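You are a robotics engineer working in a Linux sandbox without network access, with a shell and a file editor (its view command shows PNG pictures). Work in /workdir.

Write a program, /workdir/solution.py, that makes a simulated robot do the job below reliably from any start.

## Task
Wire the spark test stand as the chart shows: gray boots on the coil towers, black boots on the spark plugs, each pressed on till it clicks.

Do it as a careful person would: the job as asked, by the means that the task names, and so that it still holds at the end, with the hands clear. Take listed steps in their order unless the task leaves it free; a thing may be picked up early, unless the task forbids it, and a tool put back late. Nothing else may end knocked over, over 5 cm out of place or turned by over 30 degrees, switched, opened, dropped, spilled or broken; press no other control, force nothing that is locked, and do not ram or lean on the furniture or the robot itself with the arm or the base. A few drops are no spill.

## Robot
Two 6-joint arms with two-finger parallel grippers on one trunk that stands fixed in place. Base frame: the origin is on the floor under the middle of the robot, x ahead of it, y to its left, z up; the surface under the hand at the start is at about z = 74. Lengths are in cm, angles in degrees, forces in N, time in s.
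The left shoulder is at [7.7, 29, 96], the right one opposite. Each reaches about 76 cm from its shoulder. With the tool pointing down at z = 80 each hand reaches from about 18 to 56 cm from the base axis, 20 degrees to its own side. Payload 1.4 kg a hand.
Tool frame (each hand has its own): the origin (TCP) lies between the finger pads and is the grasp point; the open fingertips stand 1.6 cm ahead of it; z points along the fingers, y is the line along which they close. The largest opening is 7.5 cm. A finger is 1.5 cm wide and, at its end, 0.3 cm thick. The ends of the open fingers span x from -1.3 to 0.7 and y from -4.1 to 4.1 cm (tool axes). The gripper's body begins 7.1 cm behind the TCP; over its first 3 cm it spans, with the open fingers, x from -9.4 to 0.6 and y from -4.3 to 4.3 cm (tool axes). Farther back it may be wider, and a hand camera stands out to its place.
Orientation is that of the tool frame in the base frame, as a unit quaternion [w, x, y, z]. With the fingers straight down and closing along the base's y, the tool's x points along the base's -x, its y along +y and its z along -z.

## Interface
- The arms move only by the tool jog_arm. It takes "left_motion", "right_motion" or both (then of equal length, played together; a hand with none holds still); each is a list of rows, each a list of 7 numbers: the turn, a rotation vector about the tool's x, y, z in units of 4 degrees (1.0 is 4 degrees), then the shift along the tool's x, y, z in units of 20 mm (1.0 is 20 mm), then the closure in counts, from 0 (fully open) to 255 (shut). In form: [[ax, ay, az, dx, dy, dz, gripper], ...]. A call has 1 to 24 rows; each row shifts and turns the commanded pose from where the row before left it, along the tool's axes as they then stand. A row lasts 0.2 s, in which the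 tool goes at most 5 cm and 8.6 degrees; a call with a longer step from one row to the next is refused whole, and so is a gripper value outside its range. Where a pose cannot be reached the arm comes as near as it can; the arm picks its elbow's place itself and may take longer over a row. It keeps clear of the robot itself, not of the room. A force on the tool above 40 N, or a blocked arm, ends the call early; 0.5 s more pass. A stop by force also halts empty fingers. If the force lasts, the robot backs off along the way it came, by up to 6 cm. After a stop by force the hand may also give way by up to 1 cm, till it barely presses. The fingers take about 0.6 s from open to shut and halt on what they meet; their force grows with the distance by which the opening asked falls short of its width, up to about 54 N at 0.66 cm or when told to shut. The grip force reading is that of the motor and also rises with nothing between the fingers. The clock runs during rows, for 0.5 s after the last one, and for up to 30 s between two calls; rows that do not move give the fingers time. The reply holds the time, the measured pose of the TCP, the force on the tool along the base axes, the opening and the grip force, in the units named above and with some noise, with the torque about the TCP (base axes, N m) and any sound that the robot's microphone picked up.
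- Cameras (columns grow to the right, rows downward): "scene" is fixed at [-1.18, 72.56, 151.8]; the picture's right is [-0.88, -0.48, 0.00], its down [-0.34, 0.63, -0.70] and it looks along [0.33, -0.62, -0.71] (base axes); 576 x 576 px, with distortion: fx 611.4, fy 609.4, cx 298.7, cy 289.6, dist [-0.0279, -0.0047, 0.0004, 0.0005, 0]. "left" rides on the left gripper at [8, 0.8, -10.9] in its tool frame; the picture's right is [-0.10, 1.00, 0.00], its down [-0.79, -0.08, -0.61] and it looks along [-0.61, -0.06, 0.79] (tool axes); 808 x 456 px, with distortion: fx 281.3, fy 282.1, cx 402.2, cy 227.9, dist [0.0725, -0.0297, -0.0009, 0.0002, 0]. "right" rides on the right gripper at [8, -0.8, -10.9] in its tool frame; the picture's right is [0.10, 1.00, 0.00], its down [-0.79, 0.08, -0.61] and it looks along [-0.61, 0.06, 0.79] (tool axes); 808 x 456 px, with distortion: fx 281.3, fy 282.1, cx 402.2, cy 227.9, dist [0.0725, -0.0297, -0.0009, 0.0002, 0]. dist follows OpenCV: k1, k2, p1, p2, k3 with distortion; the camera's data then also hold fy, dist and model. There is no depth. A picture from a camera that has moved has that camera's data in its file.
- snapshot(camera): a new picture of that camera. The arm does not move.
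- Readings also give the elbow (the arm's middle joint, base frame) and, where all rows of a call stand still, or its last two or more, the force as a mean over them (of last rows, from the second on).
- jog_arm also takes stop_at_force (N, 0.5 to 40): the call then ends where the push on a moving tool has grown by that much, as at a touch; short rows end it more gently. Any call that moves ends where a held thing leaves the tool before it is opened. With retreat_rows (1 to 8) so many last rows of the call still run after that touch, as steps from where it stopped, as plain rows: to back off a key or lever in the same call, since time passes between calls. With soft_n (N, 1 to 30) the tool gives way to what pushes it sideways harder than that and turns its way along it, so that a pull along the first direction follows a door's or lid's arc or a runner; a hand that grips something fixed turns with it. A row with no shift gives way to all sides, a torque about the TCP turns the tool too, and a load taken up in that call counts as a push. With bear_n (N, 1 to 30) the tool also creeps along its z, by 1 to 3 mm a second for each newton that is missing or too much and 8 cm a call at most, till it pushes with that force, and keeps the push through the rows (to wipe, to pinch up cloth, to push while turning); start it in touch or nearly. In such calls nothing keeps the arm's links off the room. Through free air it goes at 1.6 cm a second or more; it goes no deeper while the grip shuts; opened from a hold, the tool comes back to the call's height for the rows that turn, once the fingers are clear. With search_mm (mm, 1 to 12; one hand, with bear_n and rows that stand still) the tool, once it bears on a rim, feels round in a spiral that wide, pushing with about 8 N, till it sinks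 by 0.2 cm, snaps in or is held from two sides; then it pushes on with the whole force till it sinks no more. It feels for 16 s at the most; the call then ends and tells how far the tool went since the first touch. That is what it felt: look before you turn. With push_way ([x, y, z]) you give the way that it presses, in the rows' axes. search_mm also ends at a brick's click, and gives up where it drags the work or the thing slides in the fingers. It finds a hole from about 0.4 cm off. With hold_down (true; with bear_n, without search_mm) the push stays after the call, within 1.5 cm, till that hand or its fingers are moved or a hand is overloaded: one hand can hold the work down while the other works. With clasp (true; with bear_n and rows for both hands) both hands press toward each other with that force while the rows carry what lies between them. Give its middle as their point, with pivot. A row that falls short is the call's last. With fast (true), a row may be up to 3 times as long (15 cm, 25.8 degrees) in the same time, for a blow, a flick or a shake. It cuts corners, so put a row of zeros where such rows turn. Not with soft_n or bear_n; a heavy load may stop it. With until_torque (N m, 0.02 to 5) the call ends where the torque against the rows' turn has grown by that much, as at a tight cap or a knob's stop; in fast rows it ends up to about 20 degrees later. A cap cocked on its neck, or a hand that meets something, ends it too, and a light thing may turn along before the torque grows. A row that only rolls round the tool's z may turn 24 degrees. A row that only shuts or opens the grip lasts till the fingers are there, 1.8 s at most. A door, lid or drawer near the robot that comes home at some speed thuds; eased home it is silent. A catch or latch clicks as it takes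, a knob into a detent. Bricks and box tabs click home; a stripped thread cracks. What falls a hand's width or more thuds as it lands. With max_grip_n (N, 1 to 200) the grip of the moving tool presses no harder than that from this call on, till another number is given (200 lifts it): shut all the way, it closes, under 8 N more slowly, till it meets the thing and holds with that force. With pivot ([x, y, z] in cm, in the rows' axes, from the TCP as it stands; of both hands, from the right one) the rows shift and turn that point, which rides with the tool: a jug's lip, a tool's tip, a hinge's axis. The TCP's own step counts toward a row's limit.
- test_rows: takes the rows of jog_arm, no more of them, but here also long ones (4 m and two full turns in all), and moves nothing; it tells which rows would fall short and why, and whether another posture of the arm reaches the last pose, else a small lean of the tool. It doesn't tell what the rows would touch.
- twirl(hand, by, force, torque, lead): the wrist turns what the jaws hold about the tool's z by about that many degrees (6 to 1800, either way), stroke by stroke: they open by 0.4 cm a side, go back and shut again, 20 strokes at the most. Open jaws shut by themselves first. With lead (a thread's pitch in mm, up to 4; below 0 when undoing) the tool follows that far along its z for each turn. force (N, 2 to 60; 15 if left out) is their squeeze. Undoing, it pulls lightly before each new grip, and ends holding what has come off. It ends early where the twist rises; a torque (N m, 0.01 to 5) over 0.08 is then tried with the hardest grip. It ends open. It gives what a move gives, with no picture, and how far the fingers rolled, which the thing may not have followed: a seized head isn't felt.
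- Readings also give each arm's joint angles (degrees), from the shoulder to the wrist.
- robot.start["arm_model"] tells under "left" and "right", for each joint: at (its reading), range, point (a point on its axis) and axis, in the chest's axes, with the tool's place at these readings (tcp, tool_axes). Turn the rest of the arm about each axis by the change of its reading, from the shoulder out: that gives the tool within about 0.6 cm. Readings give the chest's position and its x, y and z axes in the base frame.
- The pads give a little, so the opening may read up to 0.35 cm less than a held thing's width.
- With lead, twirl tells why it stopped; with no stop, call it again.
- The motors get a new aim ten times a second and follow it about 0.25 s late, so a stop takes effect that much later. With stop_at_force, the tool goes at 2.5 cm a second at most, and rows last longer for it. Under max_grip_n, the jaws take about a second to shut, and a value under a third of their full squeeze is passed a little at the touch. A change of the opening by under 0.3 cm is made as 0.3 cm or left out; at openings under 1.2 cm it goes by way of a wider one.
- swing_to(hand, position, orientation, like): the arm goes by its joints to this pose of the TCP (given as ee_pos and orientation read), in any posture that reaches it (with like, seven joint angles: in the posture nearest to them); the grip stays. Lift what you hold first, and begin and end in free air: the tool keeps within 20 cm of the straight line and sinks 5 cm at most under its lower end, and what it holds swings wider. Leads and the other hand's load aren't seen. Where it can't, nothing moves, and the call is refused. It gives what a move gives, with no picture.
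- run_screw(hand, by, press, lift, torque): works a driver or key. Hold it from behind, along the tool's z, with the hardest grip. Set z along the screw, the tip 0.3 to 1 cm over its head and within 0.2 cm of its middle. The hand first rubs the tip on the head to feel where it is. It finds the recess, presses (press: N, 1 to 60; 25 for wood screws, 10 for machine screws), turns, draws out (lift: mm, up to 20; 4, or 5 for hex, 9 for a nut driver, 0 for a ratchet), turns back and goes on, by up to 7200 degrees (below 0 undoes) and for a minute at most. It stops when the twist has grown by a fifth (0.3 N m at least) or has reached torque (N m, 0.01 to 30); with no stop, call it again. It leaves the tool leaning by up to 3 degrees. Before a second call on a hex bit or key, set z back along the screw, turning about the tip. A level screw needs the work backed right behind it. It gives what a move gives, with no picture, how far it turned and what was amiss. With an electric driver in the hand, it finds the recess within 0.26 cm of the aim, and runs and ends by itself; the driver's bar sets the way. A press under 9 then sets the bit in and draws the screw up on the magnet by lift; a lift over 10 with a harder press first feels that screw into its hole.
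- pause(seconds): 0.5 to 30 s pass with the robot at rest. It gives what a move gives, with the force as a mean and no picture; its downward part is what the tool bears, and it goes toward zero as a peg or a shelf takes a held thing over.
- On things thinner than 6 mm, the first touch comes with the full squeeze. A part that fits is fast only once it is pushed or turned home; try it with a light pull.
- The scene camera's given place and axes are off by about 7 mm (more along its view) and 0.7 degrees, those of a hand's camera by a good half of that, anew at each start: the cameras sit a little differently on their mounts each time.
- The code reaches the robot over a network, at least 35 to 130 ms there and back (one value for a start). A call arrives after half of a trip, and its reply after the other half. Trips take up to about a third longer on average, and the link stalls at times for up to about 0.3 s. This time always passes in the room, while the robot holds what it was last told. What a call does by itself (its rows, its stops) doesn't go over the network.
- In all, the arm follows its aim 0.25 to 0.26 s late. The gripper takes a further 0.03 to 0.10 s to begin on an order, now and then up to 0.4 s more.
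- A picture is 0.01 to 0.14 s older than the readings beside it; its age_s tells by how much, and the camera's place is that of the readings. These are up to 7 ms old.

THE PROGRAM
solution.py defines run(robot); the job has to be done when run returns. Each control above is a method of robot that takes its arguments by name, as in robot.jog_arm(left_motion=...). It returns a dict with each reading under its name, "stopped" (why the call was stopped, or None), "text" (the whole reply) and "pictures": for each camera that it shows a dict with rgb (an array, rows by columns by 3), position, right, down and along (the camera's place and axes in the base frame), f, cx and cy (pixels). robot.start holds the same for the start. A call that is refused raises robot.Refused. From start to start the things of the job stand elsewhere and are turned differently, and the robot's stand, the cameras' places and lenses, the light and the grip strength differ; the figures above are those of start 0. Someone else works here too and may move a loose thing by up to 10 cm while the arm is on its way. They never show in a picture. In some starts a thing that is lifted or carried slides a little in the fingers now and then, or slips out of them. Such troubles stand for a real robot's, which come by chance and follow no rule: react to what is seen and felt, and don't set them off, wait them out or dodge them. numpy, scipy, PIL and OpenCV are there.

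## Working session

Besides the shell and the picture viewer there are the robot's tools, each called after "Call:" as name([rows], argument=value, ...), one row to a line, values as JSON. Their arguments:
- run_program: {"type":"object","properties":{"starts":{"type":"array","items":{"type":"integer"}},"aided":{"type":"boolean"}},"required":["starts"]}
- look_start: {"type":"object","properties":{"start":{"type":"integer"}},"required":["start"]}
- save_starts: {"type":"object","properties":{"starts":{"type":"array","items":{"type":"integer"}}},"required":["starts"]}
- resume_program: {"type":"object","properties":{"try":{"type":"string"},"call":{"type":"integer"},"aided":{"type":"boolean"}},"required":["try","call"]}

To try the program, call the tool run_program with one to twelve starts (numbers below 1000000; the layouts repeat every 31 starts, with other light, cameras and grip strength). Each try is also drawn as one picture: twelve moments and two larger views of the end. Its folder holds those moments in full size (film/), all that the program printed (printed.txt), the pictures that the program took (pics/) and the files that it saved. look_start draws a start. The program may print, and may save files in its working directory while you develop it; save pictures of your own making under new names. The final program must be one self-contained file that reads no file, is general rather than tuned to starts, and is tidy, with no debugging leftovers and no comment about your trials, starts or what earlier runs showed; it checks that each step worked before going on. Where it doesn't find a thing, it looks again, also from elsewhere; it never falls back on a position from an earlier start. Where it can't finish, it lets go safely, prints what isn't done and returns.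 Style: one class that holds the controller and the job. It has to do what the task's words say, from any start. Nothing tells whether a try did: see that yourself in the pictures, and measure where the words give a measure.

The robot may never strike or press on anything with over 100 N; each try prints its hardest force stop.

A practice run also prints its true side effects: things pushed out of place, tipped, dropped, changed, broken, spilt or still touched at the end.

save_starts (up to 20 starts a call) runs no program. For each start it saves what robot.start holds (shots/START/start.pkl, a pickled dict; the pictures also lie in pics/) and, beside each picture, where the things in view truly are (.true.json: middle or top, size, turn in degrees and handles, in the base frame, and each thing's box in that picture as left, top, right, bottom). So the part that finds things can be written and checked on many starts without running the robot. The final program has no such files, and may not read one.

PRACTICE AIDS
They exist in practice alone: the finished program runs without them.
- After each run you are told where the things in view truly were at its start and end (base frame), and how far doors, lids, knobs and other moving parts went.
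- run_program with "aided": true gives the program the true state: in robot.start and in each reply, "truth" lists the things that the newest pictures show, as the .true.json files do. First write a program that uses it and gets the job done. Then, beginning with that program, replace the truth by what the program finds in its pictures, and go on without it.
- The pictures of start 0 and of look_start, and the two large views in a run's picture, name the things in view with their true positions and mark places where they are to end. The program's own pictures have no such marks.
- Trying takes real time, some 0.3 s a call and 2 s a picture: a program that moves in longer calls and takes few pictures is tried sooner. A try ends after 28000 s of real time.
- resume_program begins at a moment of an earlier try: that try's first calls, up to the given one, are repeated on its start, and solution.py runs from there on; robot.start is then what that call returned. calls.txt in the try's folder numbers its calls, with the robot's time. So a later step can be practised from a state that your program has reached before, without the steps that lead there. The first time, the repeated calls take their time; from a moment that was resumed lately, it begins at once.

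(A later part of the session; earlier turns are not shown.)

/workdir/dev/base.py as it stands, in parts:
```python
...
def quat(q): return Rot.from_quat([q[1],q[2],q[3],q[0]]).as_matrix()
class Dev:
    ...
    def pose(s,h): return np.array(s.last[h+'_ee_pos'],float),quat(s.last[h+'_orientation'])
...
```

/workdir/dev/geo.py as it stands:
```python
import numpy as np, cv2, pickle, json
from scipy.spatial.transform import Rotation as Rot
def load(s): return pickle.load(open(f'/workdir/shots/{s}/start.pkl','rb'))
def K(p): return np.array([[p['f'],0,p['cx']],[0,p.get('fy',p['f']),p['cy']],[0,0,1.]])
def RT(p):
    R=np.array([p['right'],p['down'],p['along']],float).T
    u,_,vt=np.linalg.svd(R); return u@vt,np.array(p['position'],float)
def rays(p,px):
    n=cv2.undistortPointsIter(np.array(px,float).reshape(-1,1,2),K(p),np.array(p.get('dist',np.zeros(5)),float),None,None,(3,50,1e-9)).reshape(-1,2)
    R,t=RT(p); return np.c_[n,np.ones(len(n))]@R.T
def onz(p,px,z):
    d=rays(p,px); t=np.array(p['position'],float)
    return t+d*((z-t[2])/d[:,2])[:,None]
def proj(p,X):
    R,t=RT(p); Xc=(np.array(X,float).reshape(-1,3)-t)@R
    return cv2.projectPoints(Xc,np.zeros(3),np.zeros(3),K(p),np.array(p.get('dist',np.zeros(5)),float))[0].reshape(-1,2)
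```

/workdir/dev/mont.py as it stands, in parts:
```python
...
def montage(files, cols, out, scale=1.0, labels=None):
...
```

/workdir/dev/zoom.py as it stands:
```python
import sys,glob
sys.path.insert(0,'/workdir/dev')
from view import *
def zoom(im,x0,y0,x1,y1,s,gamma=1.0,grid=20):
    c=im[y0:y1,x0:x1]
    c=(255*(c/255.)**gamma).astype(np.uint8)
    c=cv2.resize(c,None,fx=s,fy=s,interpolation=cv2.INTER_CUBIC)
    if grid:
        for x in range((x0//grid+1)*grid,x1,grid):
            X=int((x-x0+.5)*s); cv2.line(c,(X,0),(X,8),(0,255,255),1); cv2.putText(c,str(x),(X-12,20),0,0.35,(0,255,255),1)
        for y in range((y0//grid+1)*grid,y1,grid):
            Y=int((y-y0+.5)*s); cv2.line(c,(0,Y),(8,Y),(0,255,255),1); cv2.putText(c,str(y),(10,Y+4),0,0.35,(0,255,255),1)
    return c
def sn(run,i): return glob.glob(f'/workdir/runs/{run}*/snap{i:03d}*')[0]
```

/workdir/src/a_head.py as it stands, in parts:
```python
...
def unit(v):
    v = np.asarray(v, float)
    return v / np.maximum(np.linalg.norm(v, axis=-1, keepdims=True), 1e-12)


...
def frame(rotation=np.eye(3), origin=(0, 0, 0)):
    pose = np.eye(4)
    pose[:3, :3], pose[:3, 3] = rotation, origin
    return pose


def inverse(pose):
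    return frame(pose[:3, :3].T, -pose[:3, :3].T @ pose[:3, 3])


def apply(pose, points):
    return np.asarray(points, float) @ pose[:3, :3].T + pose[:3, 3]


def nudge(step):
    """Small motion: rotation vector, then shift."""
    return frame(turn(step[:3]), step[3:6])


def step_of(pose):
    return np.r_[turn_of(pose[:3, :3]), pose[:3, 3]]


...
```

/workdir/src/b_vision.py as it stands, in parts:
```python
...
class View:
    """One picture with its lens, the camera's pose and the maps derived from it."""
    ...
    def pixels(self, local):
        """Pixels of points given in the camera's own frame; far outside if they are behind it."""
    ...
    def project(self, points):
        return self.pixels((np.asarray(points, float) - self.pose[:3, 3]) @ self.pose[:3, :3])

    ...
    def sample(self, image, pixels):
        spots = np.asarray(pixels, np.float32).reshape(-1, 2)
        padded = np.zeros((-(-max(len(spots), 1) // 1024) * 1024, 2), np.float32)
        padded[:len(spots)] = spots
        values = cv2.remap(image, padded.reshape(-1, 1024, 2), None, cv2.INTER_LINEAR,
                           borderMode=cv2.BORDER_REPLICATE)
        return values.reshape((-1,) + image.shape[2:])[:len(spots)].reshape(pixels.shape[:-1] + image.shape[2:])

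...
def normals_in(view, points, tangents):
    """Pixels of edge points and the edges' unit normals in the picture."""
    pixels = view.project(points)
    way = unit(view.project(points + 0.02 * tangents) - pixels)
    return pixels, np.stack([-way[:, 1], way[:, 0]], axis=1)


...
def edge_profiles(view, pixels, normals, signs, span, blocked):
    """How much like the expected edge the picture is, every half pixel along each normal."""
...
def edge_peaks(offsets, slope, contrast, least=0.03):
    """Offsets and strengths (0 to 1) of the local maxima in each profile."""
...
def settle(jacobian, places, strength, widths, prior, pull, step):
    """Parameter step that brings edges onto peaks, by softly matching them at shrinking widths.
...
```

View /workdir/dev/z.png

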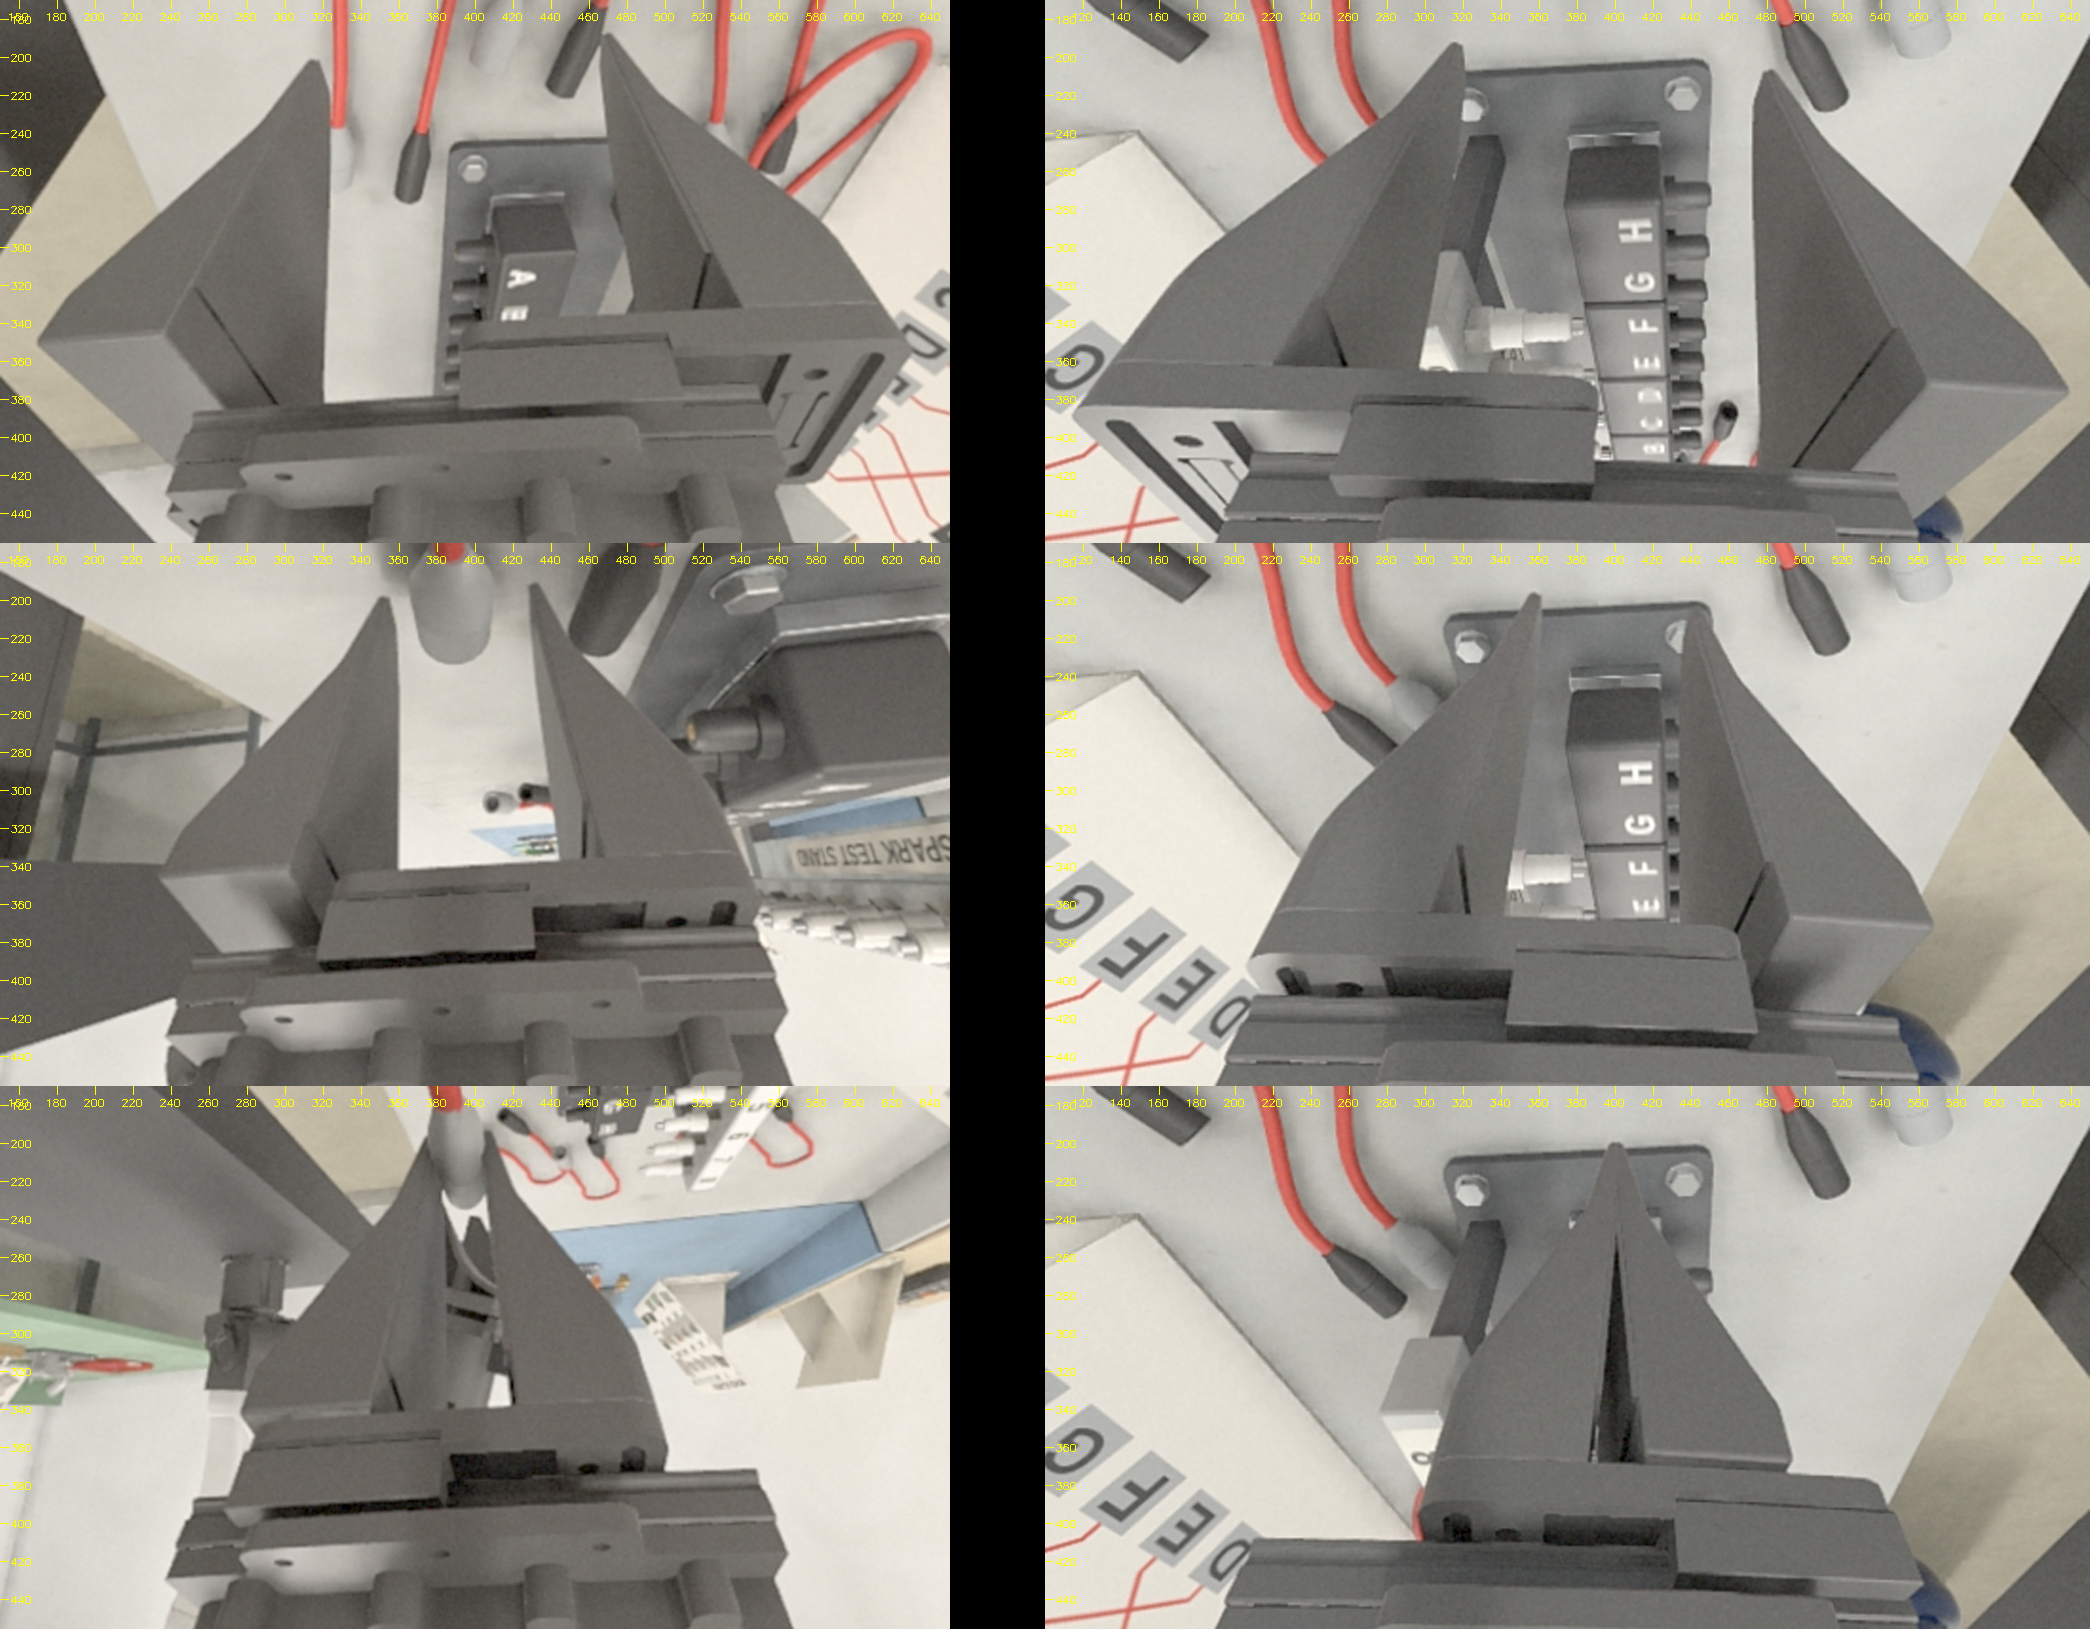

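```bash
cd /workdir; cat > dev/fing0.py <<'EOF'
from stand_fit import *
from scipy.optimize import least_squares
from base import quat
def nominal(run_start,h):
    import geo
    d=geo.load(run_start); T=frame(quat(d[h+'_orientation']),d[h+'_ee_pos']); return inverse(T)@View(d['pictures'][h]).read
if __name__=='__main__':
  for h in ('left','right'):
    Ms=[nominal(s,h) for s in range(31)]; print(h,np.round(np.mean(Ms,0),4),np.std([m[:3,3] for m in Ms],0))
  def R(X_,Y_,row): return ((X_-1045+.5)/1.9-.5+100,(Y_-543*row+.5)/1.9-.5+170)
  def L(X_,Y_,row): return ((X_+.5)/1.9-.5+150,(Y_-543*row+.5)/1.9-.5+170)
  obs={'right':{('tip',-1):[R(1456,44,0),R(1534,594,1),R(1612,1143,2)],('tip',1):[R(1771,71,0),None,R(1619,1144,2)],
   ('k1',-1):[R(1408,105,0),R(1500,655,1),R(1588,1210,2)],('k1',1):[R(1822,140,0),R(1735,678,1),R(1645,1215,2)],
   ('k2',-1):[R(1183,275,0),R(1320,826,1),R(1460,1380,2)],('b',-1):[R(1078,408,0),R(1248,962,1),R(1420,1515,2)],
   ('k2',1):[R(2032,337,0),R(1908,874,1),R(1780,1408,2)],('b',1):[R(2067,392,0),R(1931,926,1),R(1791,1465,2)],
   ('rack',-1):[R(1596,385,0),R(1738,935,1),R(1880,1485,2)],('bi',1):[R(1928,382,0),R(1788,916,1),R(1648,1455,2)]},
   'left':{('tip',-1):[L(315,61,0),L(385,597,1),L(427,1137,2)],('tip',1):[L(608,35,0),L(534,584,1),L(489,1131,2)],
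   ('k1',-1):[L(262,128,0),L(345,660,1),L(397,1200,2)],('k1',1):[L(655,95,0),L(565,642,1),L(512,1187,2)],
   ('k2',-1):[L(66,298,0),L(180,830,1),L(256,1370,2)],('b',-1):[L(38,342,0),L(160,877,1),L(243,1412,2)],
   ('k2',1):[L(838,238,0),L(710,790,1),L(632,1335,2)],('b',1):[L(912,345,0),L(757,897,1),L(668,1447,2)]}}
  gaps={'right':[7.5,3.7,0],'left':[7.5,3.7,1.22]}
  for h in obs:
    v=View(pic(sn('004',7))); v.pose=nominal(1,h)
    for (n,s),us in obs[h].items():
        def res(p): return np.concatenate([v.project(p+[0,s*g/2,0])-u for g,u in zip(gaps[h],us) if u])
        r=least_squares(res,[0,0,0.]); print(h,n,s,np.round(r.x,2),np.round(np.abs(r.fun).max(),1))
EOF
cd dev; python3 fing0.py
```

```text
left [[-9.76000e-02 -7.86800e-01 -6.09500e-01  8.00680e+00]
 [ 9.95200e-01 -7.75000e-02 -5.93000e-02  7.83700e-01]
 [-5.00000e-04 -6.12300e-01  7.90600e-01 -1.09465e+01]
 [ 0.00000e+00  0.00000e+00  0.00000e+00  1.00000e+00]] [0.06350644 0.06130795 0.02583922]
right [[ 9.73000e-02 -7.87000e-01 -6.09200e-01  8.00910e+00]
 [ 9.95300e-01  7.70000e-02  5.95000e-02 -7.86700e-01]
 [ 1.00000e-04 -6.12100e-01  7.90800e-01 -1.08864e+01]
 [ 0.00000e+00  0.00000e+00  0.00000e+00  1.00000e+00]] [0.04253713 0.04314499 0.0165538 ]
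right tip -1 [ 1.04 -0.29  0.27] 0.7
right tip 1 [ 1.13 -0.11  0.12] 0.2
right k1 -1 [ 0.83 -0.75 -1.98] 1.9
right k1 1 [ 1.02  0.47 -2.32] 0.8
right k2 -1 [ 0.93 -2.46 -6.24] 2.5
right b -1 [ 0.94 -2.49 -8.03] 3.2
right k2 1 [ 1.01  2.29 -6.51] 1.2
right b 1 [ 1.08  2.21 -7.33] 1.8
right rack -1 [ 0.97  3.35 -7.52] 1.0
right bi 1 [ 1.12  0.28 -7.34] 1.5
left tip -1 [ 0.49 -0.82  1.7 ] 0.8
left tip 1 [ 0.68 -0.35  1.42] 0.5
left k1 -1 [ 0.7  -1.25 -1.33] 1.5
left k1 1 [ 0.79  0.13 -1.36] 1.4
left k2 -1 [ 0.78 -3.05 -5.65] 0.9
left b -1 [ 0.82 -2.97 -6.43] 0.6
left k2 1 [ 0.72  1.88 -5.4 ] 0.9
left b 1 [ 0.58  1.97 -7.09] 2.2
```

```bash
cd /workdir/dev; cat > fing1.py <<'EOF'
from fing0 import *
import geo
F0=dict(xb=0.65,t0=0.3,z1=-1.2,t1=0.68,z2=-5.3,t2=2.44,xf0=-0.85,xf1=-1.9,xf2=-4.0,ti=0.0)
def fedges(f,gap):
    P,T,I=[],[],[]
    for s in (1,-1):
        outer=[(f['xb'],f['t0'],1.6),(f['xb'],f['t1'],f['z1']),(f['xb'],f['t2'],f['z2'])]
        tip=[(f['xb'],0,1.6),(f['xb'],f['t0'],1.6)]
        inner=[(f['xf0'],f['ti'],1.6),(f['xf1'],f['ti'],-0.7),(f['xf2'],f['ti'],-3.3)]
        for line,ns,ins in ((outer,(14,22),(0,-1,0)),(tip,(3,),(0,0,-1)),(inner,(8,10),(0,1,0))):
            L=(np.array(line)+[0,gap/2,0])*[1,s,1]
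            for a,b,n in zip(L,L[1:],ns):
                u=np.linspace(.15,.85,n)[:,None] if n>3 else np.array([[.35],[.5],[.65]])
                P.append(a+u*(b-a)); T.append(np.tile(unit(b-a),(n,1))); I.append(np.tile(np.array(ins)*[1,s,1],(n,1)))
    return np.vstack(P),np.vstack(T),np.vstack(I)
def fsetup(v,f,gap):
    P,T,I=fedges(f,gap); px,n=normals_in(v,P,T)
    sg=-np.sign(((v.project(P+.05*I)-px)*n).sum(1))
    return P,px,n,sg
def ffit(v,f,gap,coarse=True):
    M0=v.pose.copy()
    if coarse:
        P,px,n,sg=fsetup(v,f,gap)
        gx=cv2.Sobel(np.log(v.light+15),cv2.CV_32F,1,0); gy=cv2.Sobel(np.log(v.light+15),cv2.CV_32F,0,1)
        g=cv2.GaussianBlur(np.dstack([gx,gy]),(0,0),1.5)
        D=np.array(list(itertools.product(np.arange(-1.3,1.31,.1),np.arange(-1.3,1.31,.1),np.arange(-2.4,2.41,.2))))
        loc=apply(inverse(v.pose),P[::3]); u=v.pixels(loc[None]-D[:,None])
        sc=np.tanh(((v.sample(g,u)*n[::3]).sum(2)*sg[::3])).mean(1)
        v.pose=v.pose@frame(origin=D[sc.argmax()])
    prior=np.diag(np.repeat((0.008,1.0),3)**-2.)
    for reach in (5,3):
        P,px,n,sg=fsetup(v,f,gap); loc=apply(inverse(v.pose),P)
        J=np.stack([((v.pixels(apply(nudge(-1e-4*e),loc))-px)*n).sum(1)/1e-4 for e in np.eye(6)],1)
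        pl,st=edge_peaks(*edge_profiles(v,px,n,sg,reach,v.hidden))
        step,inf,w=settle(J,pl,st,(2,2,1.5,1,1,.7,.7),prior,step_of(inverse(v.pose)@M0),np.zeros(6))
        v.pose=v.pose@nudge(step)
    return (w>.5).mean()
if __name__=='__main__':
    NOM={h:nominal(3,h) for h in ('left','right')}
    out=[];ims=[]
    for s in range(31):
        d=geo.load(s)
        for h in NOM:
            v=View(d['pictures'][h]); v.pose=NOM[h].copy(); q=ffit(v,F0,7.5)
            e=step_of(inverse(NOM[h])@v.pose)*[57.3,57.3,57.3,1,1,1]; out.append(e); print(s,h,round(q,2),np.round(e,2))
            if len(ims)<6 and h=='right':
                im=zoom(v.rgb[...,::-1].copy(),100,150,700,400,1.6,.6,0)
                for u in v.project(fedges(F0,7.5)[0]): cv2.circle(im,tuple(np.rint((u-[100,150]+.5)*1.6-.5).astype(int)),1,(0,255,0),-1)
                ims.append(im)
    print(np.mean(out,0),np.std(out,0)); montage(ims,2,'z.png')
EOF
python3 fing1.py
```

```text
0 left 0.68 [ 0.02  0.04 -0.08 -0.37  0.05 -0.48]
0 right 0.91 [ 0.2   0.26  0.29 -0.45 -0.02 -0.18]
1 left 0.67 [ 0.3  -0.06 -0.01  0.4   0.09  0.09]
1 right 0.76 [-0.07  0.22  0.29  0.06 -0.31  0.83]
2 left 0.73 [ 0.23 -0.16 -0.09 -0.15  0.22  0.4 ]
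2 right 0.74 [0.43 0.12 0.63 0.22 0.22 0.63]
3 left 0.89 [ 0.45 -0.03  0.18 -0.14  0.09  0.53]
3 right 0.94 [ 0.29  0.13  0.35 -0.13  0.26 -0.26]
4 left 0.93 [ 0.04 -0.16 -0.12  0.37  0.04  0.22]
4 right 0.85 [0.02 0.33 0.56 0.11 0.42 0.15]
5 left 0.75 [ 0.14 -0.23 -0.21  0.05 -0.19  0.05]
5 right 0.82 [ 0.38  0.04  0.68 -0.09  0.37 -0.04]
6 left 0.91 [ 0.49 -0.02  0.09  0.14 -0.14 -0.49]
6 right 0.87 [ 0.24 -0.06  0.18 -0.07 -0.09 -0.62]
7 left 0.75 [ 0.13  0.1   0.11 -0.15  0.29 -0.55]
7 right 0.69 [ 0.56 -0.24  0.19 -0.25  0.14 -1.06]
8 left 0.95 [ 0.58  0.07  0.32 -0.21  0.61 -0.17]
8 right 0.95 [ 0.21  0.32 -0.14  0.04 -0.06 -0.91]
9 left 0.89 [ 0.37 -0.08 -0.12 -0.51 -0.06 -0.26]
9 right 0.9 [ 0.06 -0.07 -0.09  0.2   0.01 -0.46]
10 left 0.95 [ 0.92  0.1   0.46 -0.15  0.13 -0.49]
10 right 0.8 [ 0.04  0.36  0.35 -0.37 -0.08 -0.15]
11 left 0.77 [ 0.47 -0.12 -0.63  0.2   0.37 -0.97]
11 right 0.96 [ 0.21  0.04  0.06  0.24 -0.12  0.07]
12 left 0.95 [ 0.34 -0.11 -0.06  0.35  0.21 -0.58]
12 right 0.94 [ 0.38 -0.04  0.19 -0.13  0.17 -0.06]
13 left 0.72 [ 0.02  0.18  0.1  -0.13 -0.26 -0.65]
13 right 0.74 [ 0.29 -0.02  0.38 -0.08 -0.14 -0.88]
14 left 0.89 [ 0.33 -0.12 -0.33 -0.31  0.55 -0.2 ]
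14 right 0.93 [ 0.06  0.19  0.35  0.02  0.27 -0.22]
15 left 0.93 [ 0.26 -0.06 -0.01  0.06 -0.12  0.08]
15 right 0.84 [-0.05  0.08  0.05  0.04 -0.49 -0.63]
16 left 0.92 [ 0.25 -0.27 -0.04  0.2   0.34 -0.44]
16 right 0.89 [-0.09  0.22  0.33  0.21 -0.05  0.82]
17 left 0.84 [ 0.27 -0.03 -0.08 -0.08  0.08  0.25]
17 right 0.95 [ 0.45  0.25  0.39  0.16  0.13 -0.45]
18 left 0.58 [-0.02  0.18 -0.04 -0.7   0.61 -1.9 ]
18 right 0.89 [ 0.1   0.2   0.07  0.03 -0.09  0.45]
19 left 0.96 [ 0.17  0.12  0.16  0.38  0.37 -0.71]
19 right 0.92 [ 0.27  0.24  0.45 -0.39  0.2  -0.31]
20 left 0.89 [ 0.28 -0.22 -0.1   0.16 -0.15 -0.16]
20 right 0.75 [ 0.5   0.16  0.3   0.21  0.29 -0.66]
21 left 0.9 [ 0.31 -0.1  -0.23  0.09  0.19  0.82]
21 right 0.98 [ 0.63 -0.1  -0.27  0.43 -0.09 -0.51]
22 left 0.95 [ 0.25 -0.07  0.16 -0.03 -0.33  0.14]
22 right 0.89 [ 0.21  0.01  0.3  -0.07  0.39 -0.07]
23 left 0.92 [-0.01 -0.   -0.22  0.18  0.18  0.37]
23 right 0.86 [ 0.5  -0.16 -0.08  0.12  0.16 -0.07]
24 left 0.71 [-0.23  0.05  0.31 -0.29  0.14  0.03]
24 right 0.9 [ 0.11  0.22  0.17 -0.3  -0.14 -0.22]
25 left 0.94 [ 0.19 -0.06 -0.03 -0.07  0.03 -0.57]
25 right 0.94 [ 0.32  0.04  0.25 -0.25  0.07 -0.34]
26 left 0.82 [ 0.24 -0.02  0.02 -0.07  0.05 -0.42]
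26 right 0.95 [ 0.3  -0.02  0.12  0.29  0.32 -0.2 ]
27 left 0.81 [-0.03  0.34  0.21 -0.24  0.13  0.31]
27 right 0.89 [ 0.17  0.12  0.06  0.2  -0.01 -0.28]
28 left 0.75 [-0.47 -0.24 -0.08  0.04 -0.1  -0.1 ]
28 right 0.89 [ 0.28  0.28  0.01  0.12 -0.    0.46]
29 left 0.96 [ 0.13 -0.2  -0.08  0.02  0.05 -0.13]
29 right 0.86 [ 0.    0.09  0.12  0.08 -0.11  0.05]
30 left 0.78 [ 0.52  0.   -0.32  0.08 -0.07 -0.08]
30 right 0.75 [ 0.2  -0.04  0.5  -0.21  0.35  0.41]
[ 0.22787776  0.03217695  0.10173743 -0.01428719  0.08688685 -0.17351564] [0.22074051 0.15971688 0.24968298 0.23594838 0.22443486 0.49023366]
```

View /workdir/dev/z.png

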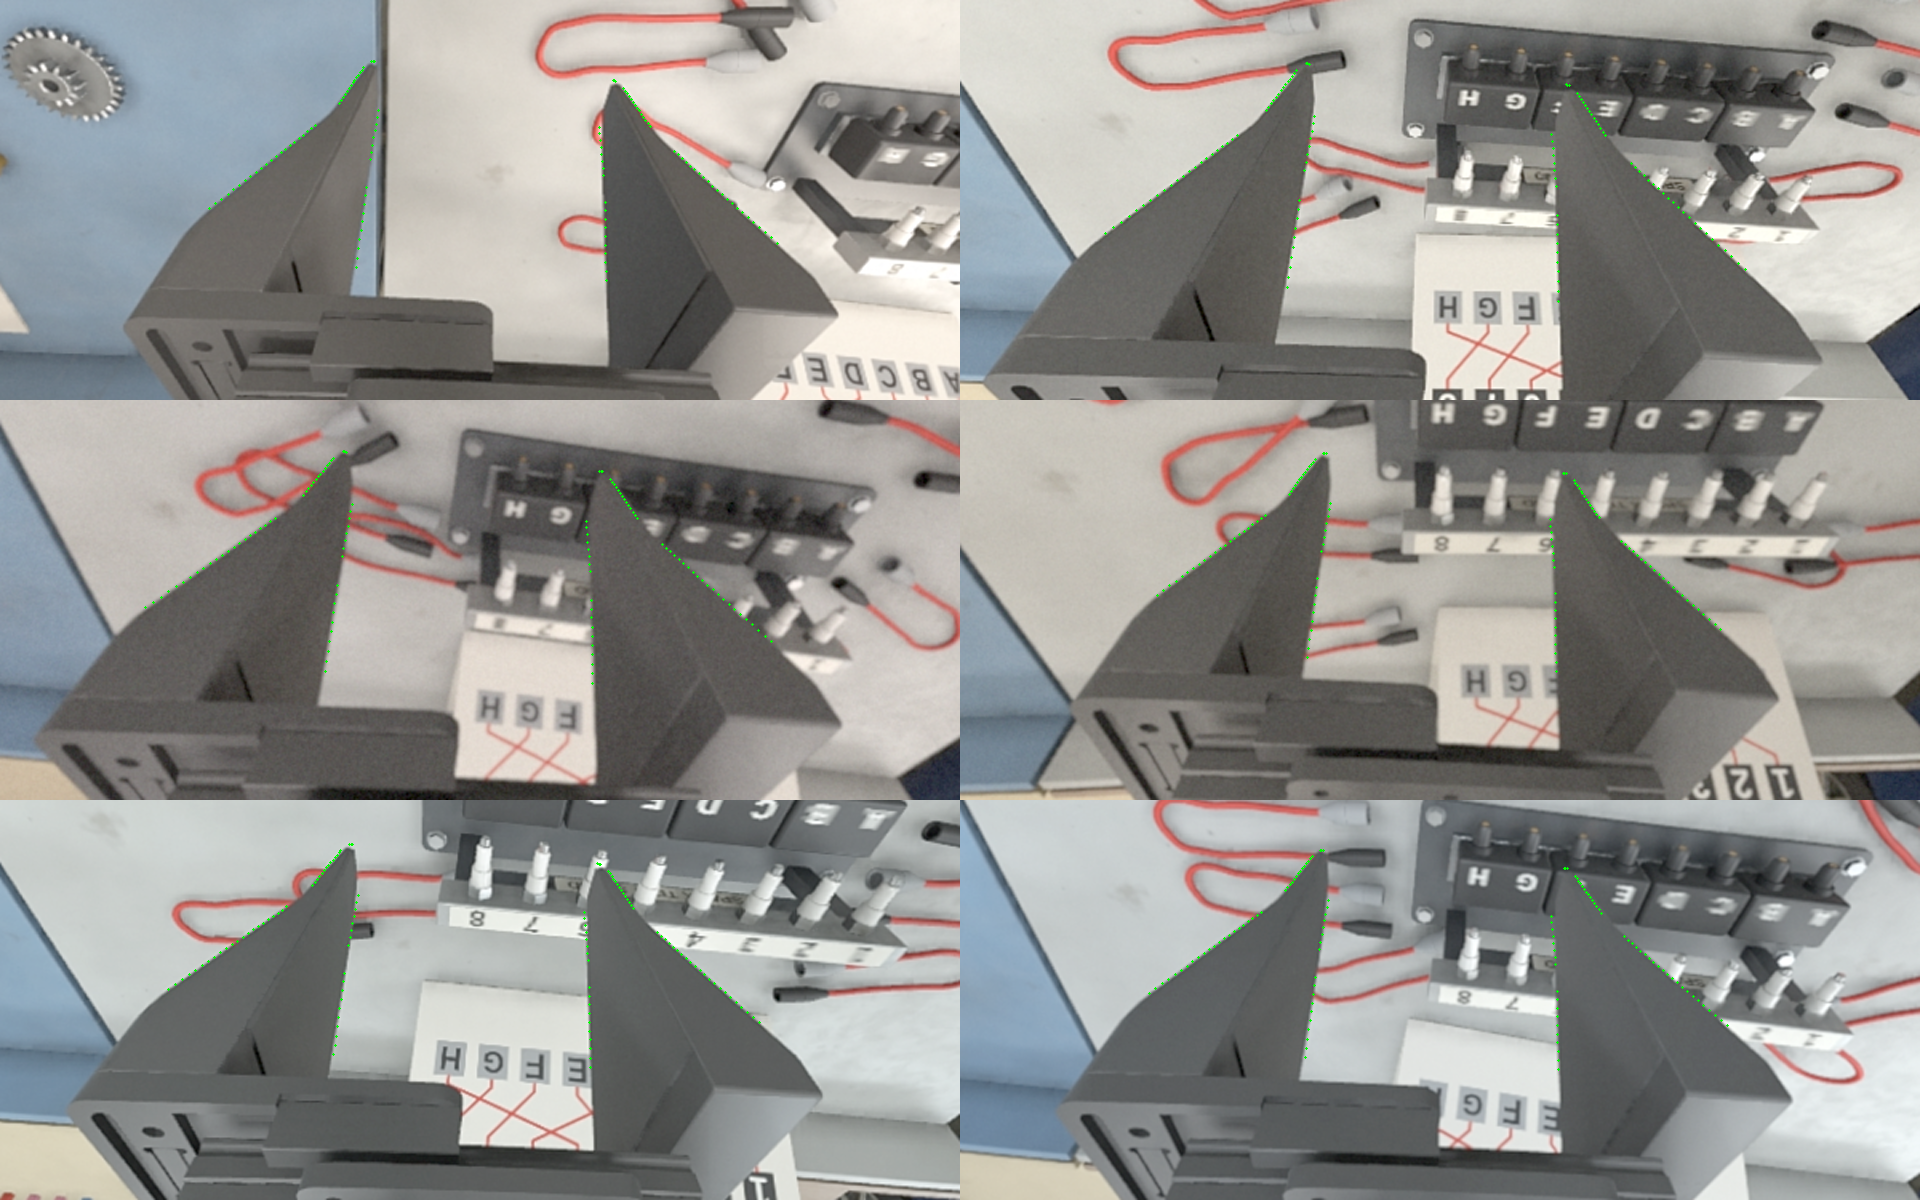

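```bash
cd /workdir/dev; cat > fing2.py <<'EOF'
from fing1 import *
from scipy.sparse import lil_matrix
NOM={h:np.mean([nominal(s,h) for s in range(31)],0) for h in ('left','right')}
for h in NOM:
    u,_,vt=np.linalg.svd(NOM[h][:3,:3]); NOM[h][:3,:3]=u@vt
items=[]
for s in range(31):
    d=geo.load(s)
    for h in NOM: items.append([(s,h),View(d['pictures'][h]),7.5])
for i,g in ((7,7.5),(9,3.7),(10,1.89),(11,0)): items.append([(1,'left'),View(pic(sn('004',i))),g])
for i,g in ((0,3.7),(1,3.7),(2,1.22),(3,1.22)): items.append([(1,'left'),View(pic(sn('005',i))),g])
for i,g in ((17,7.5),(18,3.7),(19,1.89),(20,0)): items.append([(1,'right'),View(pic(sn('004',i))),g])
f=dict(F0); M={}
for k,v,g in items:
    if k not in M:
        v.pose=NOM[k[1]].copy(); q=ffit(v,f,g)
        if q>.7 or k[0]==1: M[k]=step_of(inverse(NOM[k[1]])@v.pose)
items=[i for i in items if i[0] in M]; keys=list(M); names=list(f)+['zt']
f['zt']=0
def fe(f,g):
    P,T,I=fedges(f,g); return P+[0,0,f['zt']]*(P[:,2:]>1.59)
for it in range(4):
    obs=[]
    for k,v,g in items:
        v.pose=NOM[k[1]]@nudge(M[k]); P,px,n,sg=fsetup(v,f,g); px=v.project(fe(f,g))
        pl,st=edge_peaks(*edge_profiles(v,px,n,sg,3,v.hidden)); ok=st[:,0]>.7
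        obs.append((ok,px+n*pl[:,:1],n))
    def res(x):
        ff=dict(zip(names,x)); out=[]
        for (k,v,g),(ok,u,n) in zip(items,obs):
            v.pose=NOM[k[1]]@nudge(x[len(names)+6*keys.index(k):][:6])
            out.append((((v.project(fe(ff,g))-u)*n).sum(1))[ok]/.4*(2 if g<7 else 1))
        m=x[len(names):].reshape(-1,6)
        return np.concatenate(out+[(m/[.005,.005,.005,.3,.3,.5]).ravel()*1.5,[(ff[n]-F0.get(n,0))/(.05 if n in('zt',) else .5) for n in names]])
    x0=np.r_[[f[n] for n in names],np.concatenate([M[k] for k in keys])]
    r0=res(x0); Sp=lil_matrix((len(r0),len(x0)),dtype=int); Sp[:,:len(names)]=1; a=0
    for (k,v,g),(ok,u,n) in zip(items,obs):
        j=len(names)+6*keys.index(k); Sp[a:a+ok.sum(),j:j+6]=1; a+=ok.sum()
    for j in range(6*len(keys)): Sp[a+j,len(names)+j]=1
    r=least_squares(res,x0,jac_sparsity=Sp,loss='soft_l1',x_scale='jac',max_nfev=15)
    f=dict(zip(names,r.x)); M={k:r.x[len(names)+6*i:][:6] for i,k in enumerate(keys)}
    print({n:round(float(v),3) for n,v in f.items()},np.median(np.abs(r.fun[:a]))*.4)
m=np.array(list(M.values()))*[57.3,57.3,57.3,1,1,1]; print(m.mean(0),m.std(0)); print(M[1,'left'],M[1,'right'])
pickle.dump((NOM,M,f),open('mounts.pkl','wb'))
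EOF
time python3 fing2.py
```

```text
{'xb': 0.664, 't0': 0.236, 'z1': -1.312, 't1': 0.739, 'z2': -3.437, 't2': 1.589, 'xf0': -0.695, 'xf1': -2.484, 'xf2': -4.114, 'ti': 0.077, 'zt': -0.248} 0.10666230915880688
{'xb': 0.68, 't0': 0.22, 'z1': -1.401, 't1': 0.749, 'z2': -3.534, 't2': 1.641, 'xf0': -0.828, 'xf1': -2.559, 'xf2': -4.148, 'ti': 0.103, 'zt': -0.305} 0.1063474184381781
{'xb': 0.679, 't0': 0.22, 'z1': -1.383, 't1': 0.747, 'z2': -3.642, 't2': 1.694, 'xf0': -0.857, 'xf1': -2.578, 'xf2': -4.162, 'ti': 0.104, 'zt': -0.293} 0.10436415795280585
{'xb': 0.679, 't0': 0.221, 'z1': -1.378, 't1': 0.746, 'z2': -3.667, 't2': 1.705, 'xf0': -0.871, 'xf1': -2.591, 'xf2': -4.174, 'ti': 0.106, 'zt': -0.288} 0.1053633210147827
[ 0.04793593  0.10241557  0.04823704  0.06296156  0.05998747 -0.21404884] [0.22118278 0.1936454  0.21719532 0.21104929 0.21827835 0.43499203]
[0.00188285 0.00434925 0.00241732 0.44698093 0.02441004 0.04583806] [ 0.00138382  0.00824317 -0.00105509  0.04625815 -0.28665775  0.88210228]
real	0m36.762s
user	0m34.941s
sys	0m1.945s
```

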